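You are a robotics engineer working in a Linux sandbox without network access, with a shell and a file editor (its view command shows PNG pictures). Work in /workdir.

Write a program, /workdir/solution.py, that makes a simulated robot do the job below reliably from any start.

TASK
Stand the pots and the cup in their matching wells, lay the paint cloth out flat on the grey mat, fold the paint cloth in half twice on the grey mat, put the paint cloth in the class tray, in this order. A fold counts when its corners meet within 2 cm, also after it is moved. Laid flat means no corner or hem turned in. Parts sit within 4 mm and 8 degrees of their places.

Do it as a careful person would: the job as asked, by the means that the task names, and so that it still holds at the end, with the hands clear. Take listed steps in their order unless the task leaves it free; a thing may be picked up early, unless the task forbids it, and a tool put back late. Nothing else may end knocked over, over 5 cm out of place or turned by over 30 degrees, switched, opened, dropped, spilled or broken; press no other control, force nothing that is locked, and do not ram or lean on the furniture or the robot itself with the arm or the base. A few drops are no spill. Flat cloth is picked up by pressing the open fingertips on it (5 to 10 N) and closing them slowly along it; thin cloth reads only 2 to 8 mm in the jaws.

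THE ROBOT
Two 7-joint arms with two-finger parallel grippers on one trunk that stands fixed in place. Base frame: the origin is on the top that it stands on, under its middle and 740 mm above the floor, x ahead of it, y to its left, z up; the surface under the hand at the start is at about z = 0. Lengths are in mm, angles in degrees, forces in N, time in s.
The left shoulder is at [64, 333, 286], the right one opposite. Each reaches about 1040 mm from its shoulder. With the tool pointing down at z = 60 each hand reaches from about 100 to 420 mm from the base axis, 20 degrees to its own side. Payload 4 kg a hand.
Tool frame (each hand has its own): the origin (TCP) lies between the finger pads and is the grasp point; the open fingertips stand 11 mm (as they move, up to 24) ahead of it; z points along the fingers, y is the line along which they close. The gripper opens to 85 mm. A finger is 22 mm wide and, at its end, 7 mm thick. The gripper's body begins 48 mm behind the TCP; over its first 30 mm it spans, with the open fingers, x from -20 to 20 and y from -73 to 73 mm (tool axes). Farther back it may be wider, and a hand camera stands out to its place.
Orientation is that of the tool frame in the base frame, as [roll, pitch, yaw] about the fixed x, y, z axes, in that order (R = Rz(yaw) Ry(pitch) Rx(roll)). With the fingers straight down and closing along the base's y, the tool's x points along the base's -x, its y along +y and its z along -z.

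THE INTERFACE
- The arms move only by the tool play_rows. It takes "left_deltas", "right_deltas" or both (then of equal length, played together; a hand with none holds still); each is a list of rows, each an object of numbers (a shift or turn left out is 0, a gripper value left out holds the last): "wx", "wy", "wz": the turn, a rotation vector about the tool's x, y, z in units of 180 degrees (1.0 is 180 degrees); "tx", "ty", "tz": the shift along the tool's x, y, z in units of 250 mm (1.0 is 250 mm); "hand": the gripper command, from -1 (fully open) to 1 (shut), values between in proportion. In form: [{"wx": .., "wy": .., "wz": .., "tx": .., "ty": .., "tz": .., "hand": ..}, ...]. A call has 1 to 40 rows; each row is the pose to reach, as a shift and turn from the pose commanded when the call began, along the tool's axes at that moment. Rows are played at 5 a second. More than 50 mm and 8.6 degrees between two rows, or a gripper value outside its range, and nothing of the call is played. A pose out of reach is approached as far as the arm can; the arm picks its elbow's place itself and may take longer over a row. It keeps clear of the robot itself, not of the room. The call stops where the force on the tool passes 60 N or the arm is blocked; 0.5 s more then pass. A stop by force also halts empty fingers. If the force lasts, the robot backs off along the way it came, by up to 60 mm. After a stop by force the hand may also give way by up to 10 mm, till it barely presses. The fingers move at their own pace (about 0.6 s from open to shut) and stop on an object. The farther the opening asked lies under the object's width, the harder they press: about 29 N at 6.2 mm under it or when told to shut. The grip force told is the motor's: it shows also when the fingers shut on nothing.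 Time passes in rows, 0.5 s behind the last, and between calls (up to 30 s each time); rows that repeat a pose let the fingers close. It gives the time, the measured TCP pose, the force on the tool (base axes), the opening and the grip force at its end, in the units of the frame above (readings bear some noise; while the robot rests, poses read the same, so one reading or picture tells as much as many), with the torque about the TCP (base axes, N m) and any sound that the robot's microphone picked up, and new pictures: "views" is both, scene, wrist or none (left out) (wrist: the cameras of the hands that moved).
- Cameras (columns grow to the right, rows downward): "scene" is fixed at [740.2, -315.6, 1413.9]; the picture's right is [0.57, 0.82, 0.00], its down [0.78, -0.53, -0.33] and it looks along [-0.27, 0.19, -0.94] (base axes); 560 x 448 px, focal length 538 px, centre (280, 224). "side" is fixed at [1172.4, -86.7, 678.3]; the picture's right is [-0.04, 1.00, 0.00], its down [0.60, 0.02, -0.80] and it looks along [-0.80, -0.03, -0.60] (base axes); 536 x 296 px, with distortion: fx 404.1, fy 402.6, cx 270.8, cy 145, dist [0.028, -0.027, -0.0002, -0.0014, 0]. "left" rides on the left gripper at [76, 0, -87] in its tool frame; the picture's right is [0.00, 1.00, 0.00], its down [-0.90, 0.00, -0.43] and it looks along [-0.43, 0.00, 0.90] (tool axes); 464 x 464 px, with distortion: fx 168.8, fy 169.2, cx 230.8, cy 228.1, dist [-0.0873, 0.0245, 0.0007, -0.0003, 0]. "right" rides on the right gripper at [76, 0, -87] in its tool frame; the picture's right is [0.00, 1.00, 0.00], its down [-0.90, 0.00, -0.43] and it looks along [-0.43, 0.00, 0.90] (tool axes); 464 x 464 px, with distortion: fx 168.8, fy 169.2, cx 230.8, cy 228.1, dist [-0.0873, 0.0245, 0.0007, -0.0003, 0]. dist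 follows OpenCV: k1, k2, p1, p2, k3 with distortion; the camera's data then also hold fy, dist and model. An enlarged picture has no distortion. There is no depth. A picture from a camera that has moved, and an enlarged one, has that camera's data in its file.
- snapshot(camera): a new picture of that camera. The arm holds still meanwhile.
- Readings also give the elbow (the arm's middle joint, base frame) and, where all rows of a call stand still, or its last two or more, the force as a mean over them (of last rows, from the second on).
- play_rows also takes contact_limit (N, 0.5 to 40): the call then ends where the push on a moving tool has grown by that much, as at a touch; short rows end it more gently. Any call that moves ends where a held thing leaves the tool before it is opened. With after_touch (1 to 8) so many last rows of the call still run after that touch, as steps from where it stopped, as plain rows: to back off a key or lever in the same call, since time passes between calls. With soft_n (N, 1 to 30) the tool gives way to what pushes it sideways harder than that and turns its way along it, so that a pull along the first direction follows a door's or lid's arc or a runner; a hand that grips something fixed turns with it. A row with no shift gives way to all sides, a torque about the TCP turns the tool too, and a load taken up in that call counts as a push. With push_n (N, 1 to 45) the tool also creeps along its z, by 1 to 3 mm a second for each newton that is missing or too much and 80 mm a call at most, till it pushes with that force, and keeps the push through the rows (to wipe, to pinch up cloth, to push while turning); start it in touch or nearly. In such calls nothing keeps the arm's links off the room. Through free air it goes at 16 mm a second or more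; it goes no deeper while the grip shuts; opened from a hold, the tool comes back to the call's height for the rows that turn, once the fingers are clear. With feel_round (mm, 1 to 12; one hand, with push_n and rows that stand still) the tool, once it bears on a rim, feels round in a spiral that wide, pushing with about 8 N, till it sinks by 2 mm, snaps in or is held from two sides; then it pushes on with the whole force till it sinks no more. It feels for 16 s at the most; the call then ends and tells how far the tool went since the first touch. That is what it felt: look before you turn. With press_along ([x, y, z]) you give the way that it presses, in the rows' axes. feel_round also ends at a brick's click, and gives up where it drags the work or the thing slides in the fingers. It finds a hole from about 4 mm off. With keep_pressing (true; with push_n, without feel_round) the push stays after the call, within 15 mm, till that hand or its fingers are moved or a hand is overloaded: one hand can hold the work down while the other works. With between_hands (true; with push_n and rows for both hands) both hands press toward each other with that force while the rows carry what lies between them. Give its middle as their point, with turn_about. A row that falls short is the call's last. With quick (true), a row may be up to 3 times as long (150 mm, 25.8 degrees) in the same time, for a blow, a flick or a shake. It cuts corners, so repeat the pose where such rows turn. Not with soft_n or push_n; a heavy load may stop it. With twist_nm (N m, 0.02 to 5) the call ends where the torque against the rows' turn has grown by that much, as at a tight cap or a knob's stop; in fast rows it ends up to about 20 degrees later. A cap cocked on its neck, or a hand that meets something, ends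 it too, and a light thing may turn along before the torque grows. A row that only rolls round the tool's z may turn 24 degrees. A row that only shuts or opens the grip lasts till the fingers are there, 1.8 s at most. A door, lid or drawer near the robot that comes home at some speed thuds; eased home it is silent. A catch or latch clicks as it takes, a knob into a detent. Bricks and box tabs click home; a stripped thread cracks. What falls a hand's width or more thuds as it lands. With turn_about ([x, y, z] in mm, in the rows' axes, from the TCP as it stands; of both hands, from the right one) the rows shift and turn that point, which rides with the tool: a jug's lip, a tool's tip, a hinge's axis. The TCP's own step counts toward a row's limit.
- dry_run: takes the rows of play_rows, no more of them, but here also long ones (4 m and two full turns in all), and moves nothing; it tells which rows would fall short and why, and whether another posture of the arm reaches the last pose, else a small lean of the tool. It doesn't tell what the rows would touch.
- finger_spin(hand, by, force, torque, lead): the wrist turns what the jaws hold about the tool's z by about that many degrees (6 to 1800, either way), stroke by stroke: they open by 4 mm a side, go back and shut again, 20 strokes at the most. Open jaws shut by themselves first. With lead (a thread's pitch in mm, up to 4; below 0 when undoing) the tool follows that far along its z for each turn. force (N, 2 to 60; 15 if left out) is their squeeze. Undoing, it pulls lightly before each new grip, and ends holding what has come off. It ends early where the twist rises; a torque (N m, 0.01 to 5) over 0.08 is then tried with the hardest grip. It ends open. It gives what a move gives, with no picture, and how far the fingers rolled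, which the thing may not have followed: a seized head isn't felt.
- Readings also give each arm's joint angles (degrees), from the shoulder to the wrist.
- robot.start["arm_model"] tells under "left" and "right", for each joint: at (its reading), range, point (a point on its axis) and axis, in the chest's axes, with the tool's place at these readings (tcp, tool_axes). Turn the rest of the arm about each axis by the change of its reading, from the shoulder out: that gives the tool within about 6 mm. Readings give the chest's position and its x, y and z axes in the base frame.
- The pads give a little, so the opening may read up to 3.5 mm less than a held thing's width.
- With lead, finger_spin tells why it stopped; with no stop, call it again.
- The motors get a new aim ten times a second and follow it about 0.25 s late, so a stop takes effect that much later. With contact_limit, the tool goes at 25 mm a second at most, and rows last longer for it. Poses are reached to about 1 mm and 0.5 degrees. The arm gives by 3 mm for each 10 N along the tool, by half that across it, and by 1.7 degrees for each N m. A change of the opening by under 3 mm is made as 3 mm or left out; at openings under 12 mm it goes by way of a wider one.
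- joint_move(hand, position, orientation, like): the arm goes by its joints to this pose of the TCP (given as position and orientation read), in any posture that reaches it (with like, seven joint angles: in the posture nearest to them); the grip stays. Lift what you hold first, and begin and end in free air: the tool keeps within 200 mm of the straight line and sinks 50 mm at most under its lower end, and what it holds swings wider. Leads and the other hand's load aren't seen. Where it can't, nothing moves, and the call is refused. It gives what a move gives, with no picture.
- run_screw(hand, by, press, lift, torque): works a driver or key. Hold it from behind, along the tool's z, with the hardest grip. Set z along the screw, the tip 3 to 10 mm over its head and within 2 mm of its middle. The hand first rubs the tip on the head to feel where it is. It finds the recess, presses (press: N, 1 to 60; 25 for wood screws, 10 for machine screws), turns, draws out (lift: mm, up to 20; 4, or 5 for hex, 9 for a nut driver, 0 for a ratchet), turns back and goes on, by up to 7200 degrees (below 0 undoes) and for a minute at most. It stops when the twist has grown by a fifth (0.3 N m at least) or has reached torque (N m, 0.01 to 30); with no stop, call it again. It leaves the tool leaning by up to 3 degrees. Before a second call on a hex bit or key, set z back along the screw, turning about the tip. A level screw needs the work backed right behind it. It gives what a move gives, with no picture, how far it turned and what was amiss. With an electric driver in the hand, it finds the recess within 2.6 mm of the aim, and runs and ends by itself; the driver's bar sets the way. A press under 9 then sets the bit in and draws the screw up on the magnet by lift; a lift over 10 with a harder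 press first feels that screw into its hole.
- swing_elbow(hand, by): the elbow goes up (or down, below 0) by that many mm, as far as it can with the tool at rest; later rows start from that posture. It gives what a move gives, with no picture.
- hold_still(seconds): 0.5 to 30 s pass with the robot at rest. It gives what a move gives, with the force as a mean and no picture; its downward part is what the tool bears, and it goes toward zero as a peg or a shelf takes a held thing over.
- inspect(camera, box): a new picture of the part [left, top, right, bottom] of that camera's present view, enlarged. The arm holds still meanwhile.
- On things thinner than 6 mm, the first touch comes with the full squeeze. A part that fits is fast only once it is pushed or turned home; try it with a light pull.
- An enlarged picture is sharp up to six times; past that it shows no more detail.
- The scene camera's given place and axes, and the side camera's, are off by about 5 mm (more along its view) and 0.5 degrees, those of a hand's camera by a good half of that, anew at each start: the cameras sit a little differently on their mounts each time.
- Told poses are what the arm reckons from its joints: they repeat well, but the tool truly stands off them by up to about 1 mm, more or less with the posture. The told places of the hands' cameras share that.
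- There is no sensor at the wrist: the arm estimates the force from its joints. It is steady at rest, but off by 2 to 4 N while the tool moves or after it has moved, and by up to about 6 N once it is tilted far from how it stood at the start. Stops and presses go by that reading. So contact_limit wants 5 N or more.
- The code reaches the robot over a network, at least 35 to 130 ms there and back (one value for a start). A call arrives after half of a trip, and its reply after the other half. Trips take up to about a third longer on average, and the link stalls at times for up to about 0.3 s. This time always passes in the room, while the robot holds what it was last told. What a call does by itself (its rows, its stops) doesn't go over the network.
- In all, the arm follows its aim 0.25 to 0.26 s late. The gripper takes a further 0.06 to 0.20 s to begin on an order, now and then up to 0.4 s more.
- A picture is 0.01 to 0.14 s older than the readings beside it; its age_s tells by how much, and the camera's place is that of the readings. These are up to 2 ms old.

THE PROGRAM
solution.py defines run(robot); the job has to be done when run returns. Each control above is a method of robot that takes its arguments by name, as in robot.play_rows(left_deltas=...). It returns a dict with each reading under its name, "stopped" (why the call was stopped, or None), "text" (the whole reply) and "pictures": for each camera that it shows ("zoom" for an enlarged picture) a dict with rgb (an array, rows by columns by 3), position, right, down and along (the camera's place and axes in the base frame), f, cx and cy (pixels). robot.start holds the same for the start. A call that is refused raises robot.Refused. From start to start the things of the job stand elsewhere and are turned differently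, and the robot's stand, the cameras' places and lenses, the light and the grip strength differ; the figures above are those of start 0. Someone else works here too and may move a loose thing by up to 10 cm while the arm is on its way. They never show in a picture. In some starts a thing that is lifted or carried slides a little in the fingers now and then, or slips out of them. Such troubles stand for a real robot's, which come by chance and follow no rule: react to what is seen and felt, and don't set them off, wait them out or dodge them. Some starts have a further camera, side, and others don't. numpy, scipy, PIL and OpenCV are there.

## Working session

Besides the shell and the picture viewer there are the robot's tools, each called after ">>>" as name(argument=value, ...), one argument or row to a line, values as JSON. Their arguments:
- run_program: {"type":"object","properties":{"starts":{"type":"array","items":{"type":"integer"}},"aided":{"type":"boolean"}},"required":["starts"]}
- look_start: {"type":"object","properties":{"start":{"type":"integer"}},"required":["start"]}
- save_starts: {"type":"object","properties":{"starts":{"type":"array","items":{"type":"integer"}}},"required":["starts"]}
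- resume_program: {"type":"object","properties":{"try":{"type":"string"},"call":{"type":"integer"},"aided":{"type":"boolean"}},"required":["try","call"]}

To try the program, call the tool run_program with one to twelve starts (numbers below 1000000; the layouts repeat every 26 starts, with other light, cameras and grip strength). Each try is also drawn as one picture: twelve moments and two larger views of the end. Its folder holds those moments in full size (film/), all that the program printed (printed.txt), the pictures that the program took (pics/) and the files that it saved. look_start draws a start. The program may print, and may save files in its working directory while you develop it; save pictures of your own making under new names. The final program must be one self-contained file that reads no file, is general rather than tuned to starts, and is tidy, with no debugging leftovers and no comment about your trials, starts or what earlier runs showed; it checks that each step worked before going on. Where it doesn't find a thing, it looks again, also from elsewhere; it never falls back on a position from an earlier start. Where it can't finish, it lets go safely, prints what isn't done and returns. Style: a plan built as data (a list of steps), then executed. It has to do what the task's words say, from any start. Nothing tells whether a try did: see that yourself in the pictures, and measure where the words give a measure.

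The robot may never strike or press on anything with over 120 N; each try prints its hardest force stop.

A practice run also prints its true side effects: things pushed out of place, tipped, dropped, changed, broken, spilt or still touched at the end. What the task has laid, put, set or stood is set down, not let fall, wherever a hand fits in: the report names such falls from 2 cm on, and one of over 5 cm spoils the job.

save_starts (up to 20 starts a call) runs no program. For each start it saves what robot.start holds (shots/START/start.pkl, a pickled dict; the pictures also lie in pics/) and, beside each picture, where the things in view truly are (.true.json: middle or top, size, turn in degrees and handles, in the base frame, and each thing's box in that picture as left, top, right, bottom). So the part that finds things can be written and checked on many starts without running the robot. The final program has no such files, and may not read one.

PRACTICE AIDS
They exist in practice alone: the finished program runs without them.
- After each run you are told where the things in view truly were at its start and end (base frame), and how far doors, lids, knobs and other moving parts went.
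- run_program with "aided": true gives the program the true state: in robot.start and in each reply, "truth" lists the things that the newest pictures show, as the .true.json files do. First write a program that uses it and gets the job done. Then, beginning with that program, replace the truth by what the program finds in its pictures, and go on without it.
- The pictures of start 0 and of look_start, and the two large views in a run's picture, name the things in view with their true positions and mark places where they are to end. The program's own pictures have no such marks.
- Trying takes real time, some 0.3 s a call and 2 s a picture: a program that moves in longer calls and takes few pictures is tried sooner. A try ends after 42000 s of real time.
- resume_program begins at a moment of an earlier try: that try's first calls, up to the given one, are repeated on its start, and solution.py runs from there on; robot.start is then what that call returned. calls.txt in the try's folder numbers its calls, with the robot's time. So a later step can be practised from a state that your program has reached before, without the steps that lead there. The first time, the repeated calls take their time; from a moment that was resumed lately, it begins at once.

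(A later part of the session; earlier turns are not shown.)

```bash
cd /workdir; cat src/d_pots.py
```

```text
CAMERA_ON_TOOL = np.array([76.0, 0.0, -87.0])
PARK = {"left": Pose((400, 540, 330), 150), "right": Pose((460, -470, 330), 110)}
REST = Pose((420, -250, 250), 180)
ROBOT_POSTS = np.array([(0, 0, 48, 50), (52, -11, 15, 105), (52, 11, 15, 105), (25, 0, 28, 105), (-10, 0, 28, 200),
                        (-50, 0, 32, 400), (-100, 0, 50, 900), (60, -330, 58, 340), (60, 330, 58, 340)], float)
SURVEY_LOOKS = [[((400, -330), 90), ((290, -130), 130)],
                [((520, -150), 90), ((360, -430), 60), ((230, -30), 170)],
                [((560, -400), 120), ((400, 50), 120), ((300, -200), 200)]]
TILTS = (0, -4, 4, *range(-56, -7, 8), *range(8, 57, 8))


def other(hand):
    return HANDS[hand == "left"]


def look_pose(hand, target, height, yaw):
    """The pose in which the hand's camera stands straight over a place."""
    pose = Pose((0, 0, 0), yaw)
    return wound(hand, pose.but(p=at(target, height) - pose.axes @ CAMERA_ON_TOOL))


def tool_pose(hand, point, yaw, tilt, depth):
    """The pose with a point this far ahead of the TCP, tilted about the line along which the jaws close."""
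    pose = Pose((0, 0, 0), yaw, tilt * along(yaw))
    return wound(hand, pose.but(p=point - depth * pose.axes[:, 2]))


@functools.lru_cache
def hand_balls(gap):
    """Balls (x, y, z, radius in the tool frame) that cover the open hand and the wrist."""
    balls = [(0, 0, -68, 21), (76, 0, -87, 25), (40, 0, -100, 25), (0, 0, -112, 38), (0, 0, -145, 46),
             (0, 0, -190, 50), (60, 0, -170, 35), (0, 0, -250, 50), (0, 0, -310, 60)]
    for side in (-1, 1):
        balls += [(x, side * (gap / 2 + 3.5), z, 4) for x in (-8, 0, 8) for z in (20, 12)]
        balls += [(0, side * (gap / 2 + 6), -2, 12), (0, side * (gap / 2 + 16), -32, 18)]
        balls += [(0, side * y, -68, 21) for y in (25, 48)]
    return np.array(balls, float)


def clearance(pose, gap, posts):
    """The least room between the hand and upright posts (x, y, radius, top)."""
    balls = hand_balls(gap)
    centres = pose.p + balls[:, :3] @ pose.axes.T
    beside = np.hypot(centres[:, :1] - posts[:, 0], centres[:, 1:2] - posts[:, 1]) - posts[:, 2]
    above = centres[:, 2:] - posts[:, 3]
    distance = np.where((beside > 0) | (above > 0), np.hypot(np.maximum(beside, 0), np.maximum(above, 0)),
                        np.maximum(beside, above))
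    return float((distance - balls[:, 3:]).min(initial=1000.0))


def cloth_posts(views):
    """Upright posts that fill the heap of cloth."""
    grid = Grid(*TABLE, 4.0)
    seen = [view.sample(view.clear, grid.points()) for view in views]
    tops = np.zeros(grid.x.shape)
    for z in (5, 20, 35):
        cloth = [view.sample(np.maximum(view.paints["beige"], view.paints["red"]), grid.points(z)) for view in views]
        likely = np.min([1 - shown * (1 - share) for shown, share in zip(seen, cloth)], axis=0) * np.max(seen, axis=0)
        labels, _ = ndimage.label(ndimage.binary_opening(cv2.blur(likely, (3, 3)) > 0.4, np.ones((3, 3))))
        tops[labels == 1 + np.argmax(np.bincount(labels.ravel(), minlength=2)[1:])] = z + 10
    tops = np.maximum(tops, np.minimum(80, 8 * ndimage.distance_transform_edt(tops > 0)))
    keep = (tops > 0) & (np.indices(tops.shape) % 2 == 0).all(axis=0)
    return np.column_stack([grid.x[keep], grid.y[keep], np.full(keep.sum(), 7.0), tops[keep]])


class Hold:
    """How a vessel sits in a hand: at which of its heights, how far ahead of the TCP, and at what tilt."""

    def __init__(self, hand, vessel, lie, yaw, tilt, slope, depth):
        self.hand, self.vessel, self.tilt, self.slope, self.depth = hand, vessel, tilt, slope, depth
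        self.level = vessel.height / 2 if slope else vessel.height - 14
        self.hang = math.hypot(vessel.height / 2, vessel.rim) if slope else self.level
        self.width = 2 * float(np.interp((self.level + 11) / vessel.height, *vessel.profile))
        self.open = round(2 * vessel.rim + 16)
        self.point = lie.centre + (self.level - vessel.height / 2) * lie.axis
        self.grasp = tool_pose(hand, self.point, yaw, tilt, depth)

    def pose(self, point, yaw, slope):
        """The hand's pose that has the held point there, with the vessel at that slope."""
        return tool_pose(self.hand, point, yaw, self.tilt - self.slope + slope, self.depth)


Goal = collections.namedtuple("Goal", "point yaw slope in_well")


class PotWork:
    """Stands the pots and the cup in their wells."""

    def __init__(self, rig):
        self.rig = rig
        self.tray = None
        self.lies = {}
        self.stood = set()
        self.upset = set()
        self.ruled_out = collections.defaultdict(list)
        self.cloth = np.zeros((0, 4))

    def way_to(self, hand, pose):
        """A way for the hand that stays above everything on the table."""
        here = self.rig.pose(hand)
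        if norm((pose.p - here.p)[:2]) < 15 and abs(pose.yaw - here.yaw) < 15:
            return [pose]
        lifted = here.but(z=max(here.p[2], 115))
        return [lifted] + swing(hand, lifted, pose.but(z=max(pose.p[2], 115))) + [pose]

    def look(self, hand, pose, gap=None):
        self.rig.move({hand: self.way_to(hand, pose)}, gap=gap, rest=1, views="wrist")
        return self.rig.view(hand)

    def park(self, hand):
        if norm(self.rig.pose(hand).p - PARK[hand].p) > 30:
            self.rig.move({hand: self.way_to(hand, PARK[hand])})

    def barred(self, vessel):
        """Circles in which the vessel isn't looked for from afar."""
        wells = [(*self.tray.well(v), 36) for v in POTS + [CUP] if v is vessel or vessel not in self.upset]
        return wells + [post[:3] for post in ROBOT_POSTS] + self.ruled_out[vessel]

    def survey(self, looks):
        """Looks over the table from above and notes where the vessels and the cloth are."""
        rig, views = self.rig, []
        for target, yaw in looks:
            here = {hand: rig.pose(hand) for hand in HANDS}
            goal = {"right": look_pose("right", target, 400, yaw), "left": PARK["left"]}
            rig.move({hand: [here[hand].but(z=max(here[hand].p[2], 150)), goal[hand]] for hand in HANDS},
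                     gap=FULL_GAP, rest=1, views="wrist")
            views.append(rig.view("right"))
        self.cloth = cloth_posts(views)
        self.tray = self.tray or find_tray(views)
        for vessel in (set(POTS + [CUP]) - self.stood) if self.tray else ():
            place, sure = find_vessel(views, vessel, Grid(*TABLE, 3.0), self.barred(vessel))
            log("survey", vessel.name, place, round(sure, 2), true_xy(rig, vessel))  #D
            if sure > 0.35:
                self.lies[vessel] = Lie(at(place, vessel.height / 2), UP, 0.0)

    def look_at_tray(self, yaw, height=205.0):
        view = self.look("right", look_pose("right", self.tray.dots()[2], height, yaw))
        dots = find_dots(view, self.tray, 10)
        if len(dots) < 3:
            self.tray = find_tray([view]) or self.tray
            dots = find_dots(view, self.tray, 10)
        return view, dots

    def find_wells(self):
        """Finds the tray; its marks, seen closely from several sides, also tell how the camera sits."""
        for looks in SURVEY_LOOKS:
            self.survey(looks)
            sightings = []
            for yaw, height in ((90, 260), (90, 190), (175, 190), (260, 200)) if self.tray else ():
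                view, dots = self.look_at_tray(yaw, height)
                if len(dots) >= 3:
                    sightings.append((view, dots))
                    self.tray = fit_tray(self.tray, sightings[-1:], False)[0]
            if len(sightings) >= 2:
                tray, mount, miss = fit_tray(self.tray, sightings, True)
                log("tray", tray.centre.round(2), round(tray.yaw, 2), tray.paints, mount.round(2), miss)  #D
                if miss < 2:
                    self.tray, self.rig.mount["right"] = tray, mount
                    return
            self.tray = None
        raise Trouble("the tray's wells weren't found")

    def check_tray(self):
        """Looks where the tray is now, and returns that view."""
        yaw = self.tray.yaw + (90 if self.rig.pose("right").yaw < 180 else 270)
        for height in (205, 380, 205):
            view, dots = self.look_at_tray(yaw, height)
            if len(dots) >= 3 and height < 300:
                tray = fit_tray(self.tray, [(view, dots)], False)[0]
                log("  tray check", len(dots), (tray.dots() - self.tray.dots())[[0, 4], :2].round(1).tolist())  #D
                if np.abs(tray.dots() - self.tray.dots()).max() > 0.8:
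                    self.tray = tray
                break
        return view

    def tray_stays(self):
        """Whether the marks that show past the held vessel are still where they were."""
        view = self.rig.view("right")
        misses = [norm(pixel - view.pixels(self.tray.dots()[k])) for k, pixel in find_dots(view, self.tray, 10).items()]
        log("  dots", np.round(misses, 2))  #D
        return bool(misses) and np.median(misses) < 2.5

    def posts(self, but):
        """The table, the tray and the other vessels."""
        posts = [(300, 0, 2000, 0), (*self.tray.place(Tray.BAY), 135, Tray.FLOOR)]
        posts += [(*self.tray.place((u, v)), 15, Tray.TOP) for u in (-106, -90, -74) for v in np.linspace(-109, 109, 15)]
        walls = [(117, v) for v in range(-120, 121, 6)] + [(u, v) for u in range(-60, 120, 6) for v in (-120, 120)]
        posts += [(*self.tray.place(uv), 4, Tray.TOP) for uv in walls]
        for vessel, lie in self.lies.items():
            radius = vessel.rim + 1 + norm(lie.axis[:2]) * vessel.height / 3
            posts += [(*lie.centre[:2], radius, lie.centre[2] + vessel.height / 2)] * (vessel is not but)
        posts += [(*self.tray.well(v), v.rim + 1, v.height + Tray.FLOOR) for v in self.stood - {but}]
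        return np.array(posts, float)

    def holds(self, hand, vessel, lie):
        """The ways to grip the vessel that leave room for the hand, each with its cost."""
        slope = math.degrees(math.acos(np.clip(lie.axis[2], -1, 1)))
        turns = [(heading(lie.axis), slope), (heading(lie.axis) + 180, -slope)]
        if abs(lie.axis[2]) > 0.98:
            turns = [(yaw, end) for yaw in range(0, 360, 10) for end in ((0,) if slope < 90 else (180, -180))]
        posts, here, found = self.posts(vessel), self.rig.pose(hand), []
        for (yaw, slope), tilt, depth in itertools.product(turns, TILTS, (13, 17, 21, 24)[:4 if len(turns) == 2 else 3]):
            hold = Hold(hand, vessel, lie, yaw, tilt, slope, depth)
            spare = posture(hand, hold.grasp)[1]
            if spare < 2 or depth == 17 and not slope:
                continue
            room, own, soft = (clearance(hold.grasp, hold.open, near) for near in (posts, ROBOT_POSTS, self.cloth))
            if room > 1.5 and own > -14:
                found.append((2.0 * max(14 - room, 0) * (not slope) + 1.5 * max(20 - own, 0) + 3.0 * max(8 - soft, 0)
                              + 0.5 * abs(tilt) + 0.08 * max(18 - spare, 0) ** 2 + 2.0 * (depth - 13)
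                              + 0.03 * abs(hold.grasp.yaw - here.yaw), hold))
        return sorted(found, key=lambda option: option[0])

    def best_goal(self, hold, wells=True):
        """Where to take a held vessel, with the cost: its well, else upright on the mat, else lying there."""
        vessel, posts, options = hold.vessel, self.posts(hold.vessel), []
        if wells and hold.hand == "right" and not hold.slope:
            point = at(self.tray.well(vessel), Tray.FLOOR + hold.level)
            options += [(0, Goal(point, self.tray.yaw + turn, 0, True)) for turn in (90, 270)]
        for spot in (self.tray.place((u, v)) for v in (310, 390) for u in (-60, -150, 30)):
            if all(norm(lie.centre[:2] - spot) > 90 for v, lie in self.lies.items() if v is not vessel):
                bearing = heading(spot - SHOULDER[hold.hand][:2])
                options += [(100, Goal(at(spot, hold.level), bearing + turn, 0, False)) for turn in range(30, 331, 30)]
                options += [(200, Goal(at(spot, vessel.rim), bearing + turn, math.copysign(90, hold.slope), False))
                            for turn in (90, 270) if hold.slope]
        ranked = sorted(((cost + 0.05 * abs(hold.pose(*goal[:3]).yaw - hold.grasp.yaw), goal) for cost, goal in options
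                         if abs(hold.tilt - hold.slope + goal.slope) < 73), key=lambda option: option[0])
        for cost, goal in ranked:
            poses = [hold.pose(goal.point, goal.yaw, slope) for slope in (goal.slope, hold.slope)]
            if (min(posture(hold.hand, pose)[1] for pose in poses) > (6 if goal.in_well else 14)
                    and clearance(poses[0], round(hold.width + 10), posts) > 1):
                return cost, goal
        return math.inf, None

    def carry_way(self, hold, start, goal):
        """The way of a held vessel to over its goal, just clear of what stands between."""
        hand, options = hold.hand, []
        posts = np.vstack([self.posts(hold.vessel), self.cloth])
        over = hold.pose(goal.point, goal.yaw, hold.slope)
        round_the_heap = hold.pose(at(self.tray.place((-80, 160)), 0), goal.yaw, hold.slope)
        for stops in ([start, over], [start, round_the_heap, over])[:1 + goal.in_well]:
            way = [start] + [pose for a, b in zip(stops, stops[1:]) for pose in swing(hand, a, b)]
            poses = [a.toward(b, share) for a, b in zip(way, way[1:]) for share in np.linspace(0, 1, 6)]
            line = np.array([pose.p + hold.depth * pose.axes[:, 2] for pose in poses])[:, :2]
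            gaps = np.linalg.norm(line[:, None] - posts[:, :2], axis=2) - posts[:, 2] - hold.vessel.rim
            close = gaps.min(axis=0) < np.clip(np.minimum(gaps[0], gaps[-1]) - 4, 2, 20)
            z = posts[close, 3].max() + 10 + hold.hang - hold.depth * start.axes[2, 2]
            z = max(z, hold.grasp.p[2] + 12)
            while z < 200 and min(clearance(pose.but(z=z), round(hold.width), posts) for pose in poses[::2]) < 7:
                z += 10
            options.append((z + 0.15 * np.linalg.norm(np.diff(line, axis=0), axis=1).sum(), [p.but(z=z) for p in way]))
        way = min(options, key=lambda option: option[0])[1]
        if goal.slope != hold.slope:
            high = at(goal.point, hold.hang + 10)
            way += [hold.pose(high, goal.yaw, slope) for slope in np.linspace(hold.slope, goal.slope, 5)]
        return way

    def plan(self, hand, vessel, lie):
        """A hold and a goal for which the robot finds the whole way in reach, or None."""
        holds, refused = self.holds(hand, vessel, lie), []
        while holds and len(refused) < 12:
            options = []
            for cost, hold in holds:
                if options and cost > min(option[0] for option in options):
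                    break
                more, goal = self.best_goal(hold)
                options.append((cost + more, hold, goal))
            _, hold, goal = min(options, key=lambda option: option[0])
            if goal is None:
                break
            log("  try", hand, round(hold.grasp.yaw), hold.tilt, round(hold.slope), hold.depth, goal, round(_, 1))  #D
            way = self.way_to(hand, hold.grasp.shifted(50 * UP)) + [hold.grasp]
            if self.rig.reachable({hand: way + self.carry_way(hold, hold.grasp, goal) + [hold.pose(*goal[:3])]}):
                return hold, goal
            refused.append(hold)
            if len(refused) != 2 or not self.rig.reset_elbow(hand, PARK[hand] if hand == "left" else REST):
                holds = [(cost, h) for cost, h in holds
                         if abs(h.grasp.yaw - hold.grasp.yaw) > 25 or abs(h.tilt - hold.tilt) > 10]
        return None

    def sight(self, hold, lie):
        """Hovers over a standing vessel and tells where the hand's camera sees it, or None."""
        vessel = hold.vessel
        view = self.look(hold.hand, hold.grasp.but(z=vessel.height + 50), hold.open)
        place, sure = find_vessel([view], vessel, Grid.around(lie.centre, 170, 2.0), self.barred(vessel))
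        seen = fit_vessel([view], vessel, at(place, vessel.height / 2), UP, (5, 0, 0))
        log("  sight", vessel.name, round(sure, 2), seen.centre.round(1), round(seen.score, 2), true_xy(self.rig, vessel))  #D
        return seen if sure > 0.4 and seen.score > (0.75 if norm(seen.centre - lie.centre) < 30 else 0.5) else None

    def examine(self, vessel, near):
        """Looks at a vessel closely from three sides; returns how it lies, or None."""
        hand, views = "right", []
        posts, target = np.vstack([self.posts(vessel), self.cloth, ROBOT_POSTS]), at(near, 25)
        poses = [tool_pose(hand, target, yaw, tilt, depth) for yaw in range(0, 360, 20)
                 for tilt in range(-40, 41, 10) for depth in (85, 130)]
        poses = [pose for pose in poses if posture(hand, pose)[1] > 10 and clearance(pose, FULL_GAP, posts) > 20]
        for _ in range(9):
            def merit(pose):
                camera = pose.p + pose.axes @ CAMERA_ON_TOOL - target
                apart = min((norm(unit(camera) - unit(view.position - target)) for view in views), default=0.0)
                return (min(apart, 0.7) + 0.5 * min(unit(camera)[2], 0.85) - norm(camera) / 400
                        - norm(pose.lean) / 300 - abs(pose.yaw - self.rig.pose(hand).yaw) / 1200)

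            if len(views) == 3 or not poses:
                break
            pose = max(poses, key=merit)
            poses = [p for p in poses if abs(p.yaw - pose.yaw) > 25 or norm(p.lean - pose.lean) > 15]
            if self.rig.reachable({hand: self.way_to(hand, pose)}):
                views.append(self.look(hand, pose, FULL_GAP))
        lie = fit_any_lie(views, vessel, near) if len(views) > 1 else None
        log("  examine", vessel.name, len(views), lie, true_xy(self.rig, vessel))  #D
        return lie if lie and lie.score > 0.72 else None

    def lower(self, hand, pose):
        """Goes down to a pose or to the first touch; returns how high above the pose that was."""
        for _ in range(4):
            before = self.rig.now[hand + "_ft_force"][2]
            stopped = self.rig.move({hand: pose}, speed=25, contact_limit=8)
            if not stopped or self.rig.now[hand + "_ft_force"][2] > min(before + 3, 4):
                break
        return self.rig.pose(hand).p[2] - pose.p[2]

    def grip(self, hold):
        """Closes the hand on the vessel; tells whether it holds it."""
        rig, hand = self.rig, hold.hand
        rig.move({hand: self.way_to(hand, hold.grasp.shifted(32 * UP))}, gap=hold.open)
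        if self.lower(hand, hold.grasp) < 4:
            rig.move({hand: hold.grasp}, gap=hold.width - hold.vessel.squeeze, rest=1)
            if self.holding(hold) and rig.gap(hand) < 2 * hold.vessel.rim + 3:
                return True
        self.let_go(hold)
        return False

    def holding(self, hold):
        return self.rig.gap(hold.hand) > hold.width - hold.vessel.squeeze + 1.8

    def let_go(self, hold):
        here = self.rig.pose(hold.hand)
        gap = 2 * hold.vessel.rim + 10
        self.rig.play({hold.hand: [(here, gap)] * 2 + [(here.shifted(k * 15 * UP), gap) for k in (1, 2, 4)]})

    def insert(self, hold, goal):
        """Lowers the held vessel into its well; tells whether it went in."""
        rig, hand = self.rig, hold.hand
        if not self.tray_stays():
            self.check_tray()
            goal = goal._replace(point=at(self.tray.well(hold.vessel), goal.point[2]),
                                 yaw=goal.yaw + wrap(2 * (self.tray.yaw + 90 - goal.yaw)) / 2)
            rig.move({hand: self.way_to(hand, hold.pose(*goal[:3]).shifted(60 * UP))})
        floor = hold.pose(*goal[:3]).shifted(-2 * UP)
        height = self.lower(hand, floor)
        log("  insert height", round(height, 2))  #D
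        if 12 < height < 32 and self.holding(hold):
            down = [float(v) for v in rig.pose(hand).axes.T @ -UP]
            rig.move({hand: rig.pose(hand)}, rest=1, push_n=10, feel_round=4, press_along=down)
            return rig.pose(hand).p[2] - floor.p[2] < max(12, height - 10)
        return height <= 12

    def move_vessel(self, hold, goal):
        """Takes the vessel to its goal; returns the place at which it was set down, or None."""
        rig, hand = self.rig, hold.hand
        if not self.grip(hold):
            return hold.point
        while goal:
            rig.move({hand: self.carry_way(hold, rig.pose(hand), goal)}, speed=170, rest=1, views="wrist")
            log("  over goal", goal.point.round(1), true_xy(rig, hold.vessel))  #D
            if not self.holding(hold):
                break
            if not goal.in_well:
                self.lower(hand, hold.pose(*goal[:3]).shifted(-4 * UP))
            elif not self.insert(hold, goal) and self.holding(hold):
                log("  insert failed")  #D
                rig.move({hand: rig.pose(hand).shifted(20 * UP)})
                goal = self.best_goal(hold, wells=False)[1]
                continue
            held = self.holding(hold)
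            self.let_go(hold)
            return goal.point if held else None
        log("  DROPPED")  #D
        self.let_go(hold)
        return None

    def is_seated(self, vessel, view):
        """Whether the view shows the vessel upright in its well."""
        shown = vessel._replace(height=vessel.height + Tray.FLOOR - Tray.TOP, foot=vessel.foot + 1.2)
        centre = at(self.tray.well(vessel), Tray.TOP + shown.height / 2)
        lie = fit_vessel([view], shown, centre, UP, (3, 0, 0))
        log("  seated?", vessel.name, (lie.centre - centre)[:2].round(1), round(lie.score, 2), true_xy(self.rig, vessel))  #D
        return lie.score > 0.7 and norm(lie.centre - centre) < 4

    def locate(self, vessel, searches):
        """Searches for a vessel whose place isn't known; at last it may be at its own well."""
        self.survey(SURVEY_LOOKS[searches % len(SURVEY_LOOKS)])
        if vessel in self.upset and (vessel not in self.lies or searches % 2):
            self.lies[vessel] = Lie(at(self.tray.well(vessel), vessel.height / 2), UP, 0.0)

    def stand(self, vessel):
        searches = 0
        for _ in range(24):
            if vessel not in self.lies:
                self.locate(vessel, searches)
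                searches += 1
                continue
            lie = noted = self.lies.pop(vessel)
            if vessel in self.upset:
                if norm(noted.centre[:2] - self.tray.centre) < 200 and self.is_seated(vessel, self.check_tray()):
                    self.stood.add(vessel)
                    return
                lie = self.examine(vessel, noted.centre)
                if lie is None:
                    self.ruled_out[vessel].append((*noted.centre[:2], 25))
                    continue
            plan = self.plan("right", vessel, lie)
            if plan is None:
                self.park("right")
                plan = self.plan("left", vessel, lie)
            if plan is None:
                self.ruled_out[vessel].append((*lie.centre[:2], 25))
                continue
            hold, goal = plan
            if vessel not in self.upset:
                lie = self.sight(hold, noted)
                if lie is None or norm(lie.centre - noted.centre) > 15:
                    self.lies[vessel] = lie or noted
                    self.upset |= {vessel} if lie is None else set()
                    self.park("left")
                    continue
                hold = Hold(hold.hand, vessel, lie, hold.grasp.yaw, hold.tilt, 0, hold.depth)
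            place = self.move_vessel(hold, goal)
            self.park("left")
            self.ruled_out[vessel].clear()
            self.upset.add(vessel)
            if place is not None:
                self.lies[vessel] = Lie(at(place, vessel.height / 2), UP, 0.0)
        raise Trouble("the %s isn't in its well" % vessel.name)
```

```bash
cd /workdir; cat src/b_camera.py src/c_rigid.py
```

```text
WOOD = np.array([166.0, 136.0, 97.0])


def ramp(value, zero, one):
    return np.clip((value - zero) / (one - zero), 0.0, 1.0)


class View:
    """One picture with its camera."""

    def __init__(self, picture, gap=None):
        self.rgb = np.asarray(picture["rgb"]).astype(np.float32)
        self.position = np.array(picture["position"], float)
        self.axes = np.array([picture["right"], picture["down"], picture["along"]], float)
        self.focal = np.array([picture["f"], picture.get("fy") or picture["f"]], float)
        self.centre = np.array([picture["cx"], picture["cy"]], float)
        self.dist = np.array(picture["dist"] if picture.get("dist") is not None else np.zeros(5), float)
        self.clear = np.ones(self.rgb.shape[:2], np.float32)
        if gap is not None:
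            self.clear[self.fingers(gap)] = 0

    def fingers(self, gap):
        """The part of a hand camera's picture that its own gripper covers at this opening."""
        rows, columns = np.indices(self.rgb.shape[:2])
        across = np.abs(columns - self.centre[0]) / self.focal[0]
        pad = gap / 252.0
        edge = np.interp(across, (pad - 0.03, pad - 0.02, pad + 0.11, pad + 0.25, pad + 0.5, 1.4),
                         (0.6, 0.08, 0.08, 0.31, 0.35, 0.85))
        return (rows - self.centre[1]) / self.focal[1] > edge

    def remounted(self, error):
        """This view with the camera shifted (mm) and turned (degrees) along its own axes."""
        view = copy.copy(self)
        view.position = self.position + error[:3] @ self.axes
        view.axes = Rotation.from_rotvec(error[3:], degrees=True).as_matrix().T @ self.axes
        return view

    def pixels(self, points):
        """Where points of the base frame show; far outside for points behind the camera."""
        local = (np.asarray(points, float) - self.position) @ self.axes.T
        depth = np.maximum(local[..., 2], 1e-3)
        x, y = local[..., 0] / depth, local[..., 1] / depth
        r2 = np.minimum(x * x + y * y, 9.0)
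        k1, k2, p1, p2, k3 = self.dist
        radial = 1 + r2 * (k1 + r2 * (k2 + r2 * k3))
        bent = np.stack([x * radial + 2 * p1 * x * y + p2 * (r2 + 2 * x * x),
                         y * radial + p1 * (r2 + 2 * y * y) + 2 * p2 * x * y], -1)
        return np.clip(bent * self.focal + self.centre - 0.5, -5000, 5000)

    def sample(self, image, points):
        """The image's values at a two-dimensional array of points, 0 where they don't show."""
        pixels = self.pixels(points).astype(np.float32)
        return cv2.remap(image, pixels[..., 0], pixels[..., 1], cv2.INTER_LINEAR, borderValue=0)

    def shade(self):
        return np.log(self.rgb + 20.0)

    def tones(self):
        """Logarithms of red and of blue over green, and of the brightness, balanced on the wood."""
        rgb = cv2.GaussianBlur(self.rgb, (0, 0), 0.6) + 6.0
        table = Grid((0, -500), (620, 300), 8.0).points()
        seen = self.sample(rgb, table)[self.sample(self.clear, table) > 0.99]
        red, blue = seen[:, 0] / seen[:, 1], seen[:, 2] / seen[:, 1]
        wood = seen[(red > 1.08) & (red < 1.45) & (blue > 0.55) & (blue < 0.83)]
        if len(wood) > 100:
            rgb = rgb * ((WOOD + 6.0) / np.median(wood, axis=0)).astype(np.float32)
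        r, g, b = np.log(rgb).transpose(2, 0, 1)
        return r - g, b - g, g - np.float32(math.log(WOOD[1] + 6.0))

    def paints(self):
        """For each paint, how much each pixel looks like it."""
        red, blue, light = self.tones
        level = np.clip(128 + 80 * light * self.clear, 0, 255).astype(np.uint8)
        light = light - np.clip((cv2.medianBlur(level, 121) - np.float32(128)) / 80, -0.6, 0.3)
        plain = ramp(np.abs(red), 0.17, 0.10) * ramp(blue, -0.24, -0.15) * ramp(blue, 0.30, 0.20)
        dull = ramp(red, -0.17, -0.10) * ramp(red, 0.40, 0.30) * ramp(blue, -0.48, -0.38) * ramp(blue, 0.30, 0.20)
        return {"white": plain * ramp(blue, -0.13, -0.07) * ramp(light, 0.12, 0.32),
                "black": np.maximum(plain * ramp(light, -0.15, -0.30), dull * ramp(light, -0.55, -0.80)),
                "yellow": ramp(red, 0.26, 0.16) * ramp(red, -0.20, -0.12) * ramp(blue + red, -0.30, -0.44),
                "red": ramp(red, 0.48, 0.70),
                "blue": ramp(blue, 0.22, 0.42),
                "green": ramp(red, -0.12, -0.25) * ramp(blue, -0.02, -0.12),
                "teal": ramp(red, -0.35, -0.55) * ramp(blue, -0.15, -0.08) * ramp(blue, 0.35, 0.25),
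                "beige": (ramp(red, 0.15, 0.10) * ramp(red, -0.06, -0.02) * ramp(blue, -0.06, -0.10)
                          * ramp(blue, -0.45, -0.38))}


class Grid:
    """A level raster in the base frame: rows run along x, columns along y."""

    def __init__(self, low, high, step):
        self.low, self.step = np.array(low, float), step
        self.x, self.y = np.meshgrid(np.arange(low[0], high[0], step), np.arange(low[1], high[1], step), indexing="ij")

    @classmethod
    def around(cls, centre, radius, step):
        return cls(np.asarray(centre)[:2] - radius, np.asarray(centre)[:2] + radius, step)

    def points(self, z=0.0):
        return np.stack([self.x, self.y, np.full(self.x.shape, float(z))], -1)

    def place(self, cells):
        return self.low + np.asarray(cells, float) * self.step

    def cell(self, xy):
        return (np.asarray(xy, float)[..., :2] - self.low) / self.step

    def peak(self, score):
        cell = np.unravel_index(np.argmax(score), score.shape)
        return self.place(cell), float(score[cell])

    def ring_mean(self, image, outer, inner=-1.0):
        reach = int(outer / self.step)
        distance = np.hypot(*np.mgrid[-reach:reach + 1, -reach:reach + 1]) * self.step
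        kernel = ((distance <= outer) & (distance > inner)).astype(np.float32)
        return cv2.filter2D(image, -1, kernel / kernel.sum(), borderType=cv2.BORDER_CONSTANT)


Vessel = collections.namedtuple("Vessel", "name paint foot rim height profile mouth squeeze")
Lie = collections.namedtuple("Lie", "centre axis score")
POTS = [Vessel(paint + " pot", paint, 13.6, 14.7, 44.0, ((0.79, 0.80), (13.6, 14.7)), 0.0, 6.5)
        for paint in ("black", "blue", "red", "yellow", "white")]
CUP = Vessel("cup", "green", 18.0, 22.3, 60.0, ((0.0, 1.0), (18.0, 22.3)), 20.0, 4.8)
UP = np.array([0.0, 0.0, 1.0])
TABLE = ((-100.0, -640.0), (720.0, 540.0))


class Tray:
    """The class tray. Its own axes: u from the wells to the open part, v along the wells."""

    TOP, FLOOR = 20.0, 6.0
    DOTS = np.array([(-68.0, -51.8 + 38.0 * k) for k in range(5)])
    POT_WELLS = DOTS - (24.0, 0.0)
    CUP_WELL = np.array([-90.0, -93.4])
    BAY, BAY_SIZE = np.array([27.0, 0.0]), np.array([174.0, 234.0])

    def __init__(self, centre, yaw, paints):
        self.centre, self.yaw, self.paints = np.array(centre, float), float(yaw), list(paints)

    @property
    def axes(self):
        return np.array([along(self.yaw), along(self.yaw + 90)])

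    def place(self, uv):
        return self.centre + np.asarray(uv, float) @ self.axes

    def local(self, xy):
        return (np.asarray(xy, float)[..., :2] - self.centre) @ self.axes.T

    def well(self, vessel):
        return self.place(self.CUP_WELL if vessel is CUP else self.POT_WELLS[self.paints.index(vessel.paint)])

    def dots(self):
        return np.column_stack([self.place(self.DOTS), np.full(5, self.TOP)])


def find_tray(views):
    """The tray by its row of five painted wells and the dots beside them, or None."""
    grid = Grid((150, -700), (700, 0), 3.0)
    paints = [pot.paint for pot in POTS]
    wells, dots = {}, {}
    for paint in paints:
        wells[paint] = np.zeros(grid.x.shape, np.float32)
        dots[paint] = np.zeros(grid.x.shape, np.float32)
        for view in views:
            seen = view.paints[paint] * view.clear
            floor = view.sample(seen, grid.points(Tray.FLOOR + 2))
            top = view.sample(seen, grid.points(Tray.TOP))
            wells[paint] += np.maximum(grid.ring_mean(floor, 9) - 2 * grid.ring_mean(floor, 26, 20), 0)
            dots[paint] += np.maximum(grid.ring_mean(top, 3.1) - 2 * grid.ring_mean(top, 12, 8), 0)
    best = (0.0, None)
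    for yaw in np.arange(-45.0, 45.1, 2.5):
        axes = Tray((0, 0), yaw, paints).axes
        middle = Tray.POT_WELLS[2]

        def moved(image, uv):
            return ndimage.shift(image, -np.round((uv - middle) @ axes / grid.step), order=0)

        marks = np.array([[np.sqrt(moved(wells[p], well) + moved(dots[p], dot)) for p in paints]
                          for well, dot in zip(Tray.POT_WELLS, Tray.DOTS)])
        place, score = grid.peak(marks.max(axis=1).sum(axis=0))
        if score > best[0]:
            row, column = np.round(grid.cell(place)).astype(int)
            fit = marks[:, :, row, column]
            order = optimize.linear_sum_assignment(-fit)[1]
            if np.sort(fit[range(5), order])[1] > 0.35:
                best = (score, Tray(place - middle @ axes, yaw, [paints[k] for k in order]))
    return best[1]


def vessel_map(view, vessel, grid):
    """How well this vessel, standing at each place of the grid, matches the view."""
    seen = view.paints[vessel.paint] * view.clear
    top = view.sample(seen, grid.points(vessel.height))
    body = view.sample(seen, grid.points(vessel.height / 2))
    inside = 0.75 * grid.ring_mean(top, vessel.rim - 2) + 0.25 * grid.ring_mean(body, vessel.foot - 4)
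    beside = grid.ring_mean(top, vessel.rim + 12, vessel.rim + 4)
    sides = grid.ring_mean(body, vessel.rim + 30, vessel.rim + 20)
    sides += grid.ring_mean(view.sample(view.paints["teal"], grid.points(vessel.height)), 60, 20)
    return np.maximum(inside - 0.4 * beside - 1.5 * np.maximum(beside - 0.3, 0) - 2 * np.maximum(sides - 0.15, 0), 0)


def find_vessel(views, vessel, grid, barred):
    """The likeliest place of a standing vessel outside the barred circles, and how sure that is."""
    maps = [ndimage.maximum_filter(vessel_map(view, vessel, grid), 3) for view in views]
    looks = sum(view.sample(view.clear, grid.points(vessel.height)) for view in views)
    score = (np.max(maps, axis=0) + sum(maps)) / (1 + np.maximum(looks, 1))
    for x, y, radius in barred:
        score[np.hypot(grid.x - x, grid.y - y) < radius] = 0
    return grid.peak(cv2.blur(score, (3, 3)))


def find_dots(view, tray, reach):
    """The pixels of those of the tray's dots that show near where they are expected."""
    found = {}
    for k, (dot, paint) in enumerate(zip(tray.dots(), tray.paints)):
        grid = Grid.around(dot, reach + 14, 0.5)
        points = grid.points(Tray.TOP)
        seen = view.sample(view.paints[paint] * view.clear, points)
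        score = grid.ring_mean(seen, 3.0) - grid.ring_mean(seen, 8.0, 6.0)
        place, sure = grid.peak(score * (np.hypot(grid.x - dot[0], grid.y - dot[1]) < reach))
        if sure < 0.6:
            continue
        colour = view.sample(view.rgb, points)
        for _ in range(2):
            distance = np.hypot(grid.x - place[0], grid.y - place[1])
            wood = np.median(colour[(distance > 5.8) & (distance < 7.0)], axis=0)
            tint = np.median(colour[distance < 2.5], axis=0) - wood
            weight = ramp((colour - wood) @ tint / (tint @ tint), 0.25, 0.75) * (distance < 6.5)
            place = np.array([(weight * grid.x).sum(), (weight * grid.y).sum()]) / max(weight.sum(), 1e-6)
        if 35 < weight.sum() * grid.step ** 2 < 85:
            found[k] = view.pixels(at(place, Tray.TOP))
    return found


def fit_tray(tray, sightings, with_mount):
    """The tray that fits the dots seen, the camera's error on its mount, and the worst miss in pixels."""
    def parts(x):
        return Tray(x[:2], x[2], tray.paints), (x[3:] if with_mount else np.zeros(6))

    def misses(x):
        fitted, error = parts(x)
        return np.concatenate([view.remounted(error).pixels(fitted.dots()[k]) - pixel
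                               for view, dots in sightings for k, pixel in dots.items()])

    def cost(x):
        return np.concatenate([misses(x) / 0.25, parts(x)[1] / (3.0, 3.0, 3.0, 0.3, 0.3, 0.3)])

    x = optimize.least_squares(cost, [*tray.centre, tray.yaw] + [0.0] * 6 * with_mount, loss="soft_l1").x
    return *parts(x), float(np.abs(misses(x)).max())


def outline(view, vessel, centres, axes):
    """The pixels round the vessel for each of many poses, and which of them are in sight."""
    def rows(values):
        return np.broadcast_to(values, (len(centres), np.shape(values)[-1]))

    toward = view.position - centres
    level = (toward * axes).sum(axis=1, keepdims=True)
    distance = np.linalg.norm(toward - level * axes, axis=1, keepdims=True) + 1e-6
    front = (toward - level * axes) / distance
    level = level + vessel.height / 2
    ratio = (vessel.foot + (vessel.rim - vessel.foot) * level / vessel.height) / distance
    side = np.arccos(np.clip(ratio, -1, 1))
    up, sweep = np.linspace(0.03, 0.97, 14), np.linspace(0.03, 0.97, 16)
    radius = np.interp(up, *vessel.profile)
    top_end = np.where(level > vessel.height, 2 * np.pi - side, -side)
    foot_end = np.where(level < 0, side - 2 * np.pi, side)
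    parts = [(side + 0 * up, radius, up, ratio < 1),
             (side + (top_end - side) * sweep, vessel.rim + 0 * sweep, 1 + 0 * sweep, (ratio < 1) | (level > 0)),
             (-side + 0 * up, radius[::-1], up[::-1], ratio < 1),
             (-side + (foot_end + side) * sweep, vessel.foot + 0 * sweep, 0 * sweep, (ratio < 1) | (level < 0))]
    if vessel.mouth:
        parts.append((np.linspace(0, 6.0, 22), np.full(22, vessel.mouth), np.ones(22), level > vessel.height + 10))
    curves = []
    for angle, reach, share, shown in parts:
        angle, reach, share = (rows(values)[..., None] for values in (angle, reach, share))
        points = (centres[:, None] + (share - 0.5) * vessel.height * axes[:, None]
                  + reach * (np.cos(angle) * front[:, None] + np.sin(angle) * np.cross(axes, front)[:, None]))
        curves.append((view.pixels(points), shown))
    return curves


def agreement(view, vessel, centres, axes, width):
    """How well the vessel's outline lies on edges of the view, with its paint inside, in each pose."""
    def read(image, pixels):
        pixels = pixels.astype(np.float32)
        return cv2.remap(image, pixels[..., 0], pixels[..., 1], cv2.INTER_LINEAR, borderValue=0)

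    middle = view.pixels(centres)[:, None]
    paint, total, length = view.paints[vessel.paint], 0.0, 0.0
    for number, (pixels, shown) in enumerate(outline(view, vessel, centres, axes)):
        step = np.gradient(pixels, axis=1)
        size = np.linalg.norm(step, axis=2) + 1e-6
        normal = step[..., ::-1] * (1, -1) / size[..., None]
        normal *= width * np.sign((normal * (pixels - middle)).sum(axis=2, keepdims=True))
        inner, outer = pixels - normal, pixels + normal
        value = np.sqrt(np.linalg.norm(read(view.shade, inner) - read(view.shade, outer), axis=2))
        if number < 4:
            value += 0.25 * (read(paint, inner) + read(paint, (pixels + middle) / 2) - 2 * read(paint, pixels + 2 * normal))
        weight = size * shown
        total += (weight * np.where(read(view.clear, pixels) > 0.99, value, 0.45)).sum(axis=1)
        length += weight.sum(axis=1)
    return total / length


def fit_vessel(views, vessel, centre, axis, spread, rounds=9):
    """The centre and axis that agree best with the views, near the given ones, and that agreement.

    spread tells how far to search: level, in height, and in the axis' direction."""
    chance = np.random.default_rng(0)
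    for scale in 0.62 ** np.arange(rounds):
        centres = centre + chance.normal(size=(240, 3)) * (spread[0], spread[0], spread[1]) * scale
        axes = axis + chance.normal(size=(240, 3)) * spread[2] * scale
        axes /= np.linalg.norm(axes, axis=1, keepdims=True)
        score = np.mean([agreement(view, vessel, centres, axes, max(1.0, 3.5 * scale)) for view in views], axis=0)
        best = np.argsort(-score)[:8]
        centre, axis = centres[best].mean(axis=0), unit(axes[best].mean(axis=0))
    return Lie(centre, axis, float(score[best[0]]))


def lid_step(views, lie):
    """How much more a pot's outline steps out at the end its axis points to than at the other."""
    places = np.concatenate([first + np.arange(5.0) for first in (-19.5, -8.0, 4.0, 15.5)])
    shifts, radii = np.meshgrid(places, np.arange(10.5, 17.5, 0.2))
    steps = []
    for view, sign in itertools.product(views, (-1, 1)):
        toward = view.position - lie.centre
        front = toward - (toward @ lie.axis) * lie.axis
        if norm(front) > 45:
            out = unit(sign * np.cross(lie.axis, unit(front)) + unit(front) * 14.0 / norm(front))
            shade = view.sample(view.shade, lie.centre + shifts[..., None] * lie.axis + radii[..., None] * out)
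            edges = np.linalg.norm(np.gradient(shade, axis=0), axis=2).reshape(len(radii), 4, -1).mean(axis=2)
            found = radii[np.argmax(edges, axis=0), 0]
            steps += [found[3] - found[2], found[1] - found[0]]
    return float(np.sum([step for step in steps if abs(step) < 2]))


def fit_any_lie(views, vessel, near):
    """The pose of a vessel that may stand, lean or lie, from close views from several sides."""
    grid = Grid.around(near, 70, 2.0)

    def blob(z):
        seen = [view.sample(view.paints[vessel.paint] * view.clear, grid.points(z)) for view in views]
        place, score = grid.peak(sum(grid.ring_mean(s, vessel.rim + 3) - grid.ring_mean(s, 50, 38) for s in seen))
        return score, at(place, z)

    centre = max(map(blob, range(16, 90, 6)), key=lambda found: found[0])[1]
    ways = [UP, -UP] + [unit(at(along(a), rise)) for a in range(0, 360, 45) for rise in (0.0, 1.0)]
    starts = [(centre, way) for way in ways] + [(centre - vessel.height / 3 * UP, UP)]
    fits = sorted((fit_vessel(views, vessel, *start, (8, 8, 0.25), 6) for start in starts), key=lambda fit: -fit.score)
    best = max((fit_vessel(views, vessel, fit.centre, sign * fit.axis, (1.5, 2, 0.08), 7)
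                for fit in fits[:3] for sign in (1, -1)), key=lambda fit: fit.score)
    if not vessel.mouth and lid_step(views, best) < (0 if abs(best.axis[2]) < 0.9 else -1.5 * best.axis[2]):
        best = fit_vessel(views, vessel, best.centre, -best.axis, (1, 1, 0.05), 6)
    return best
```

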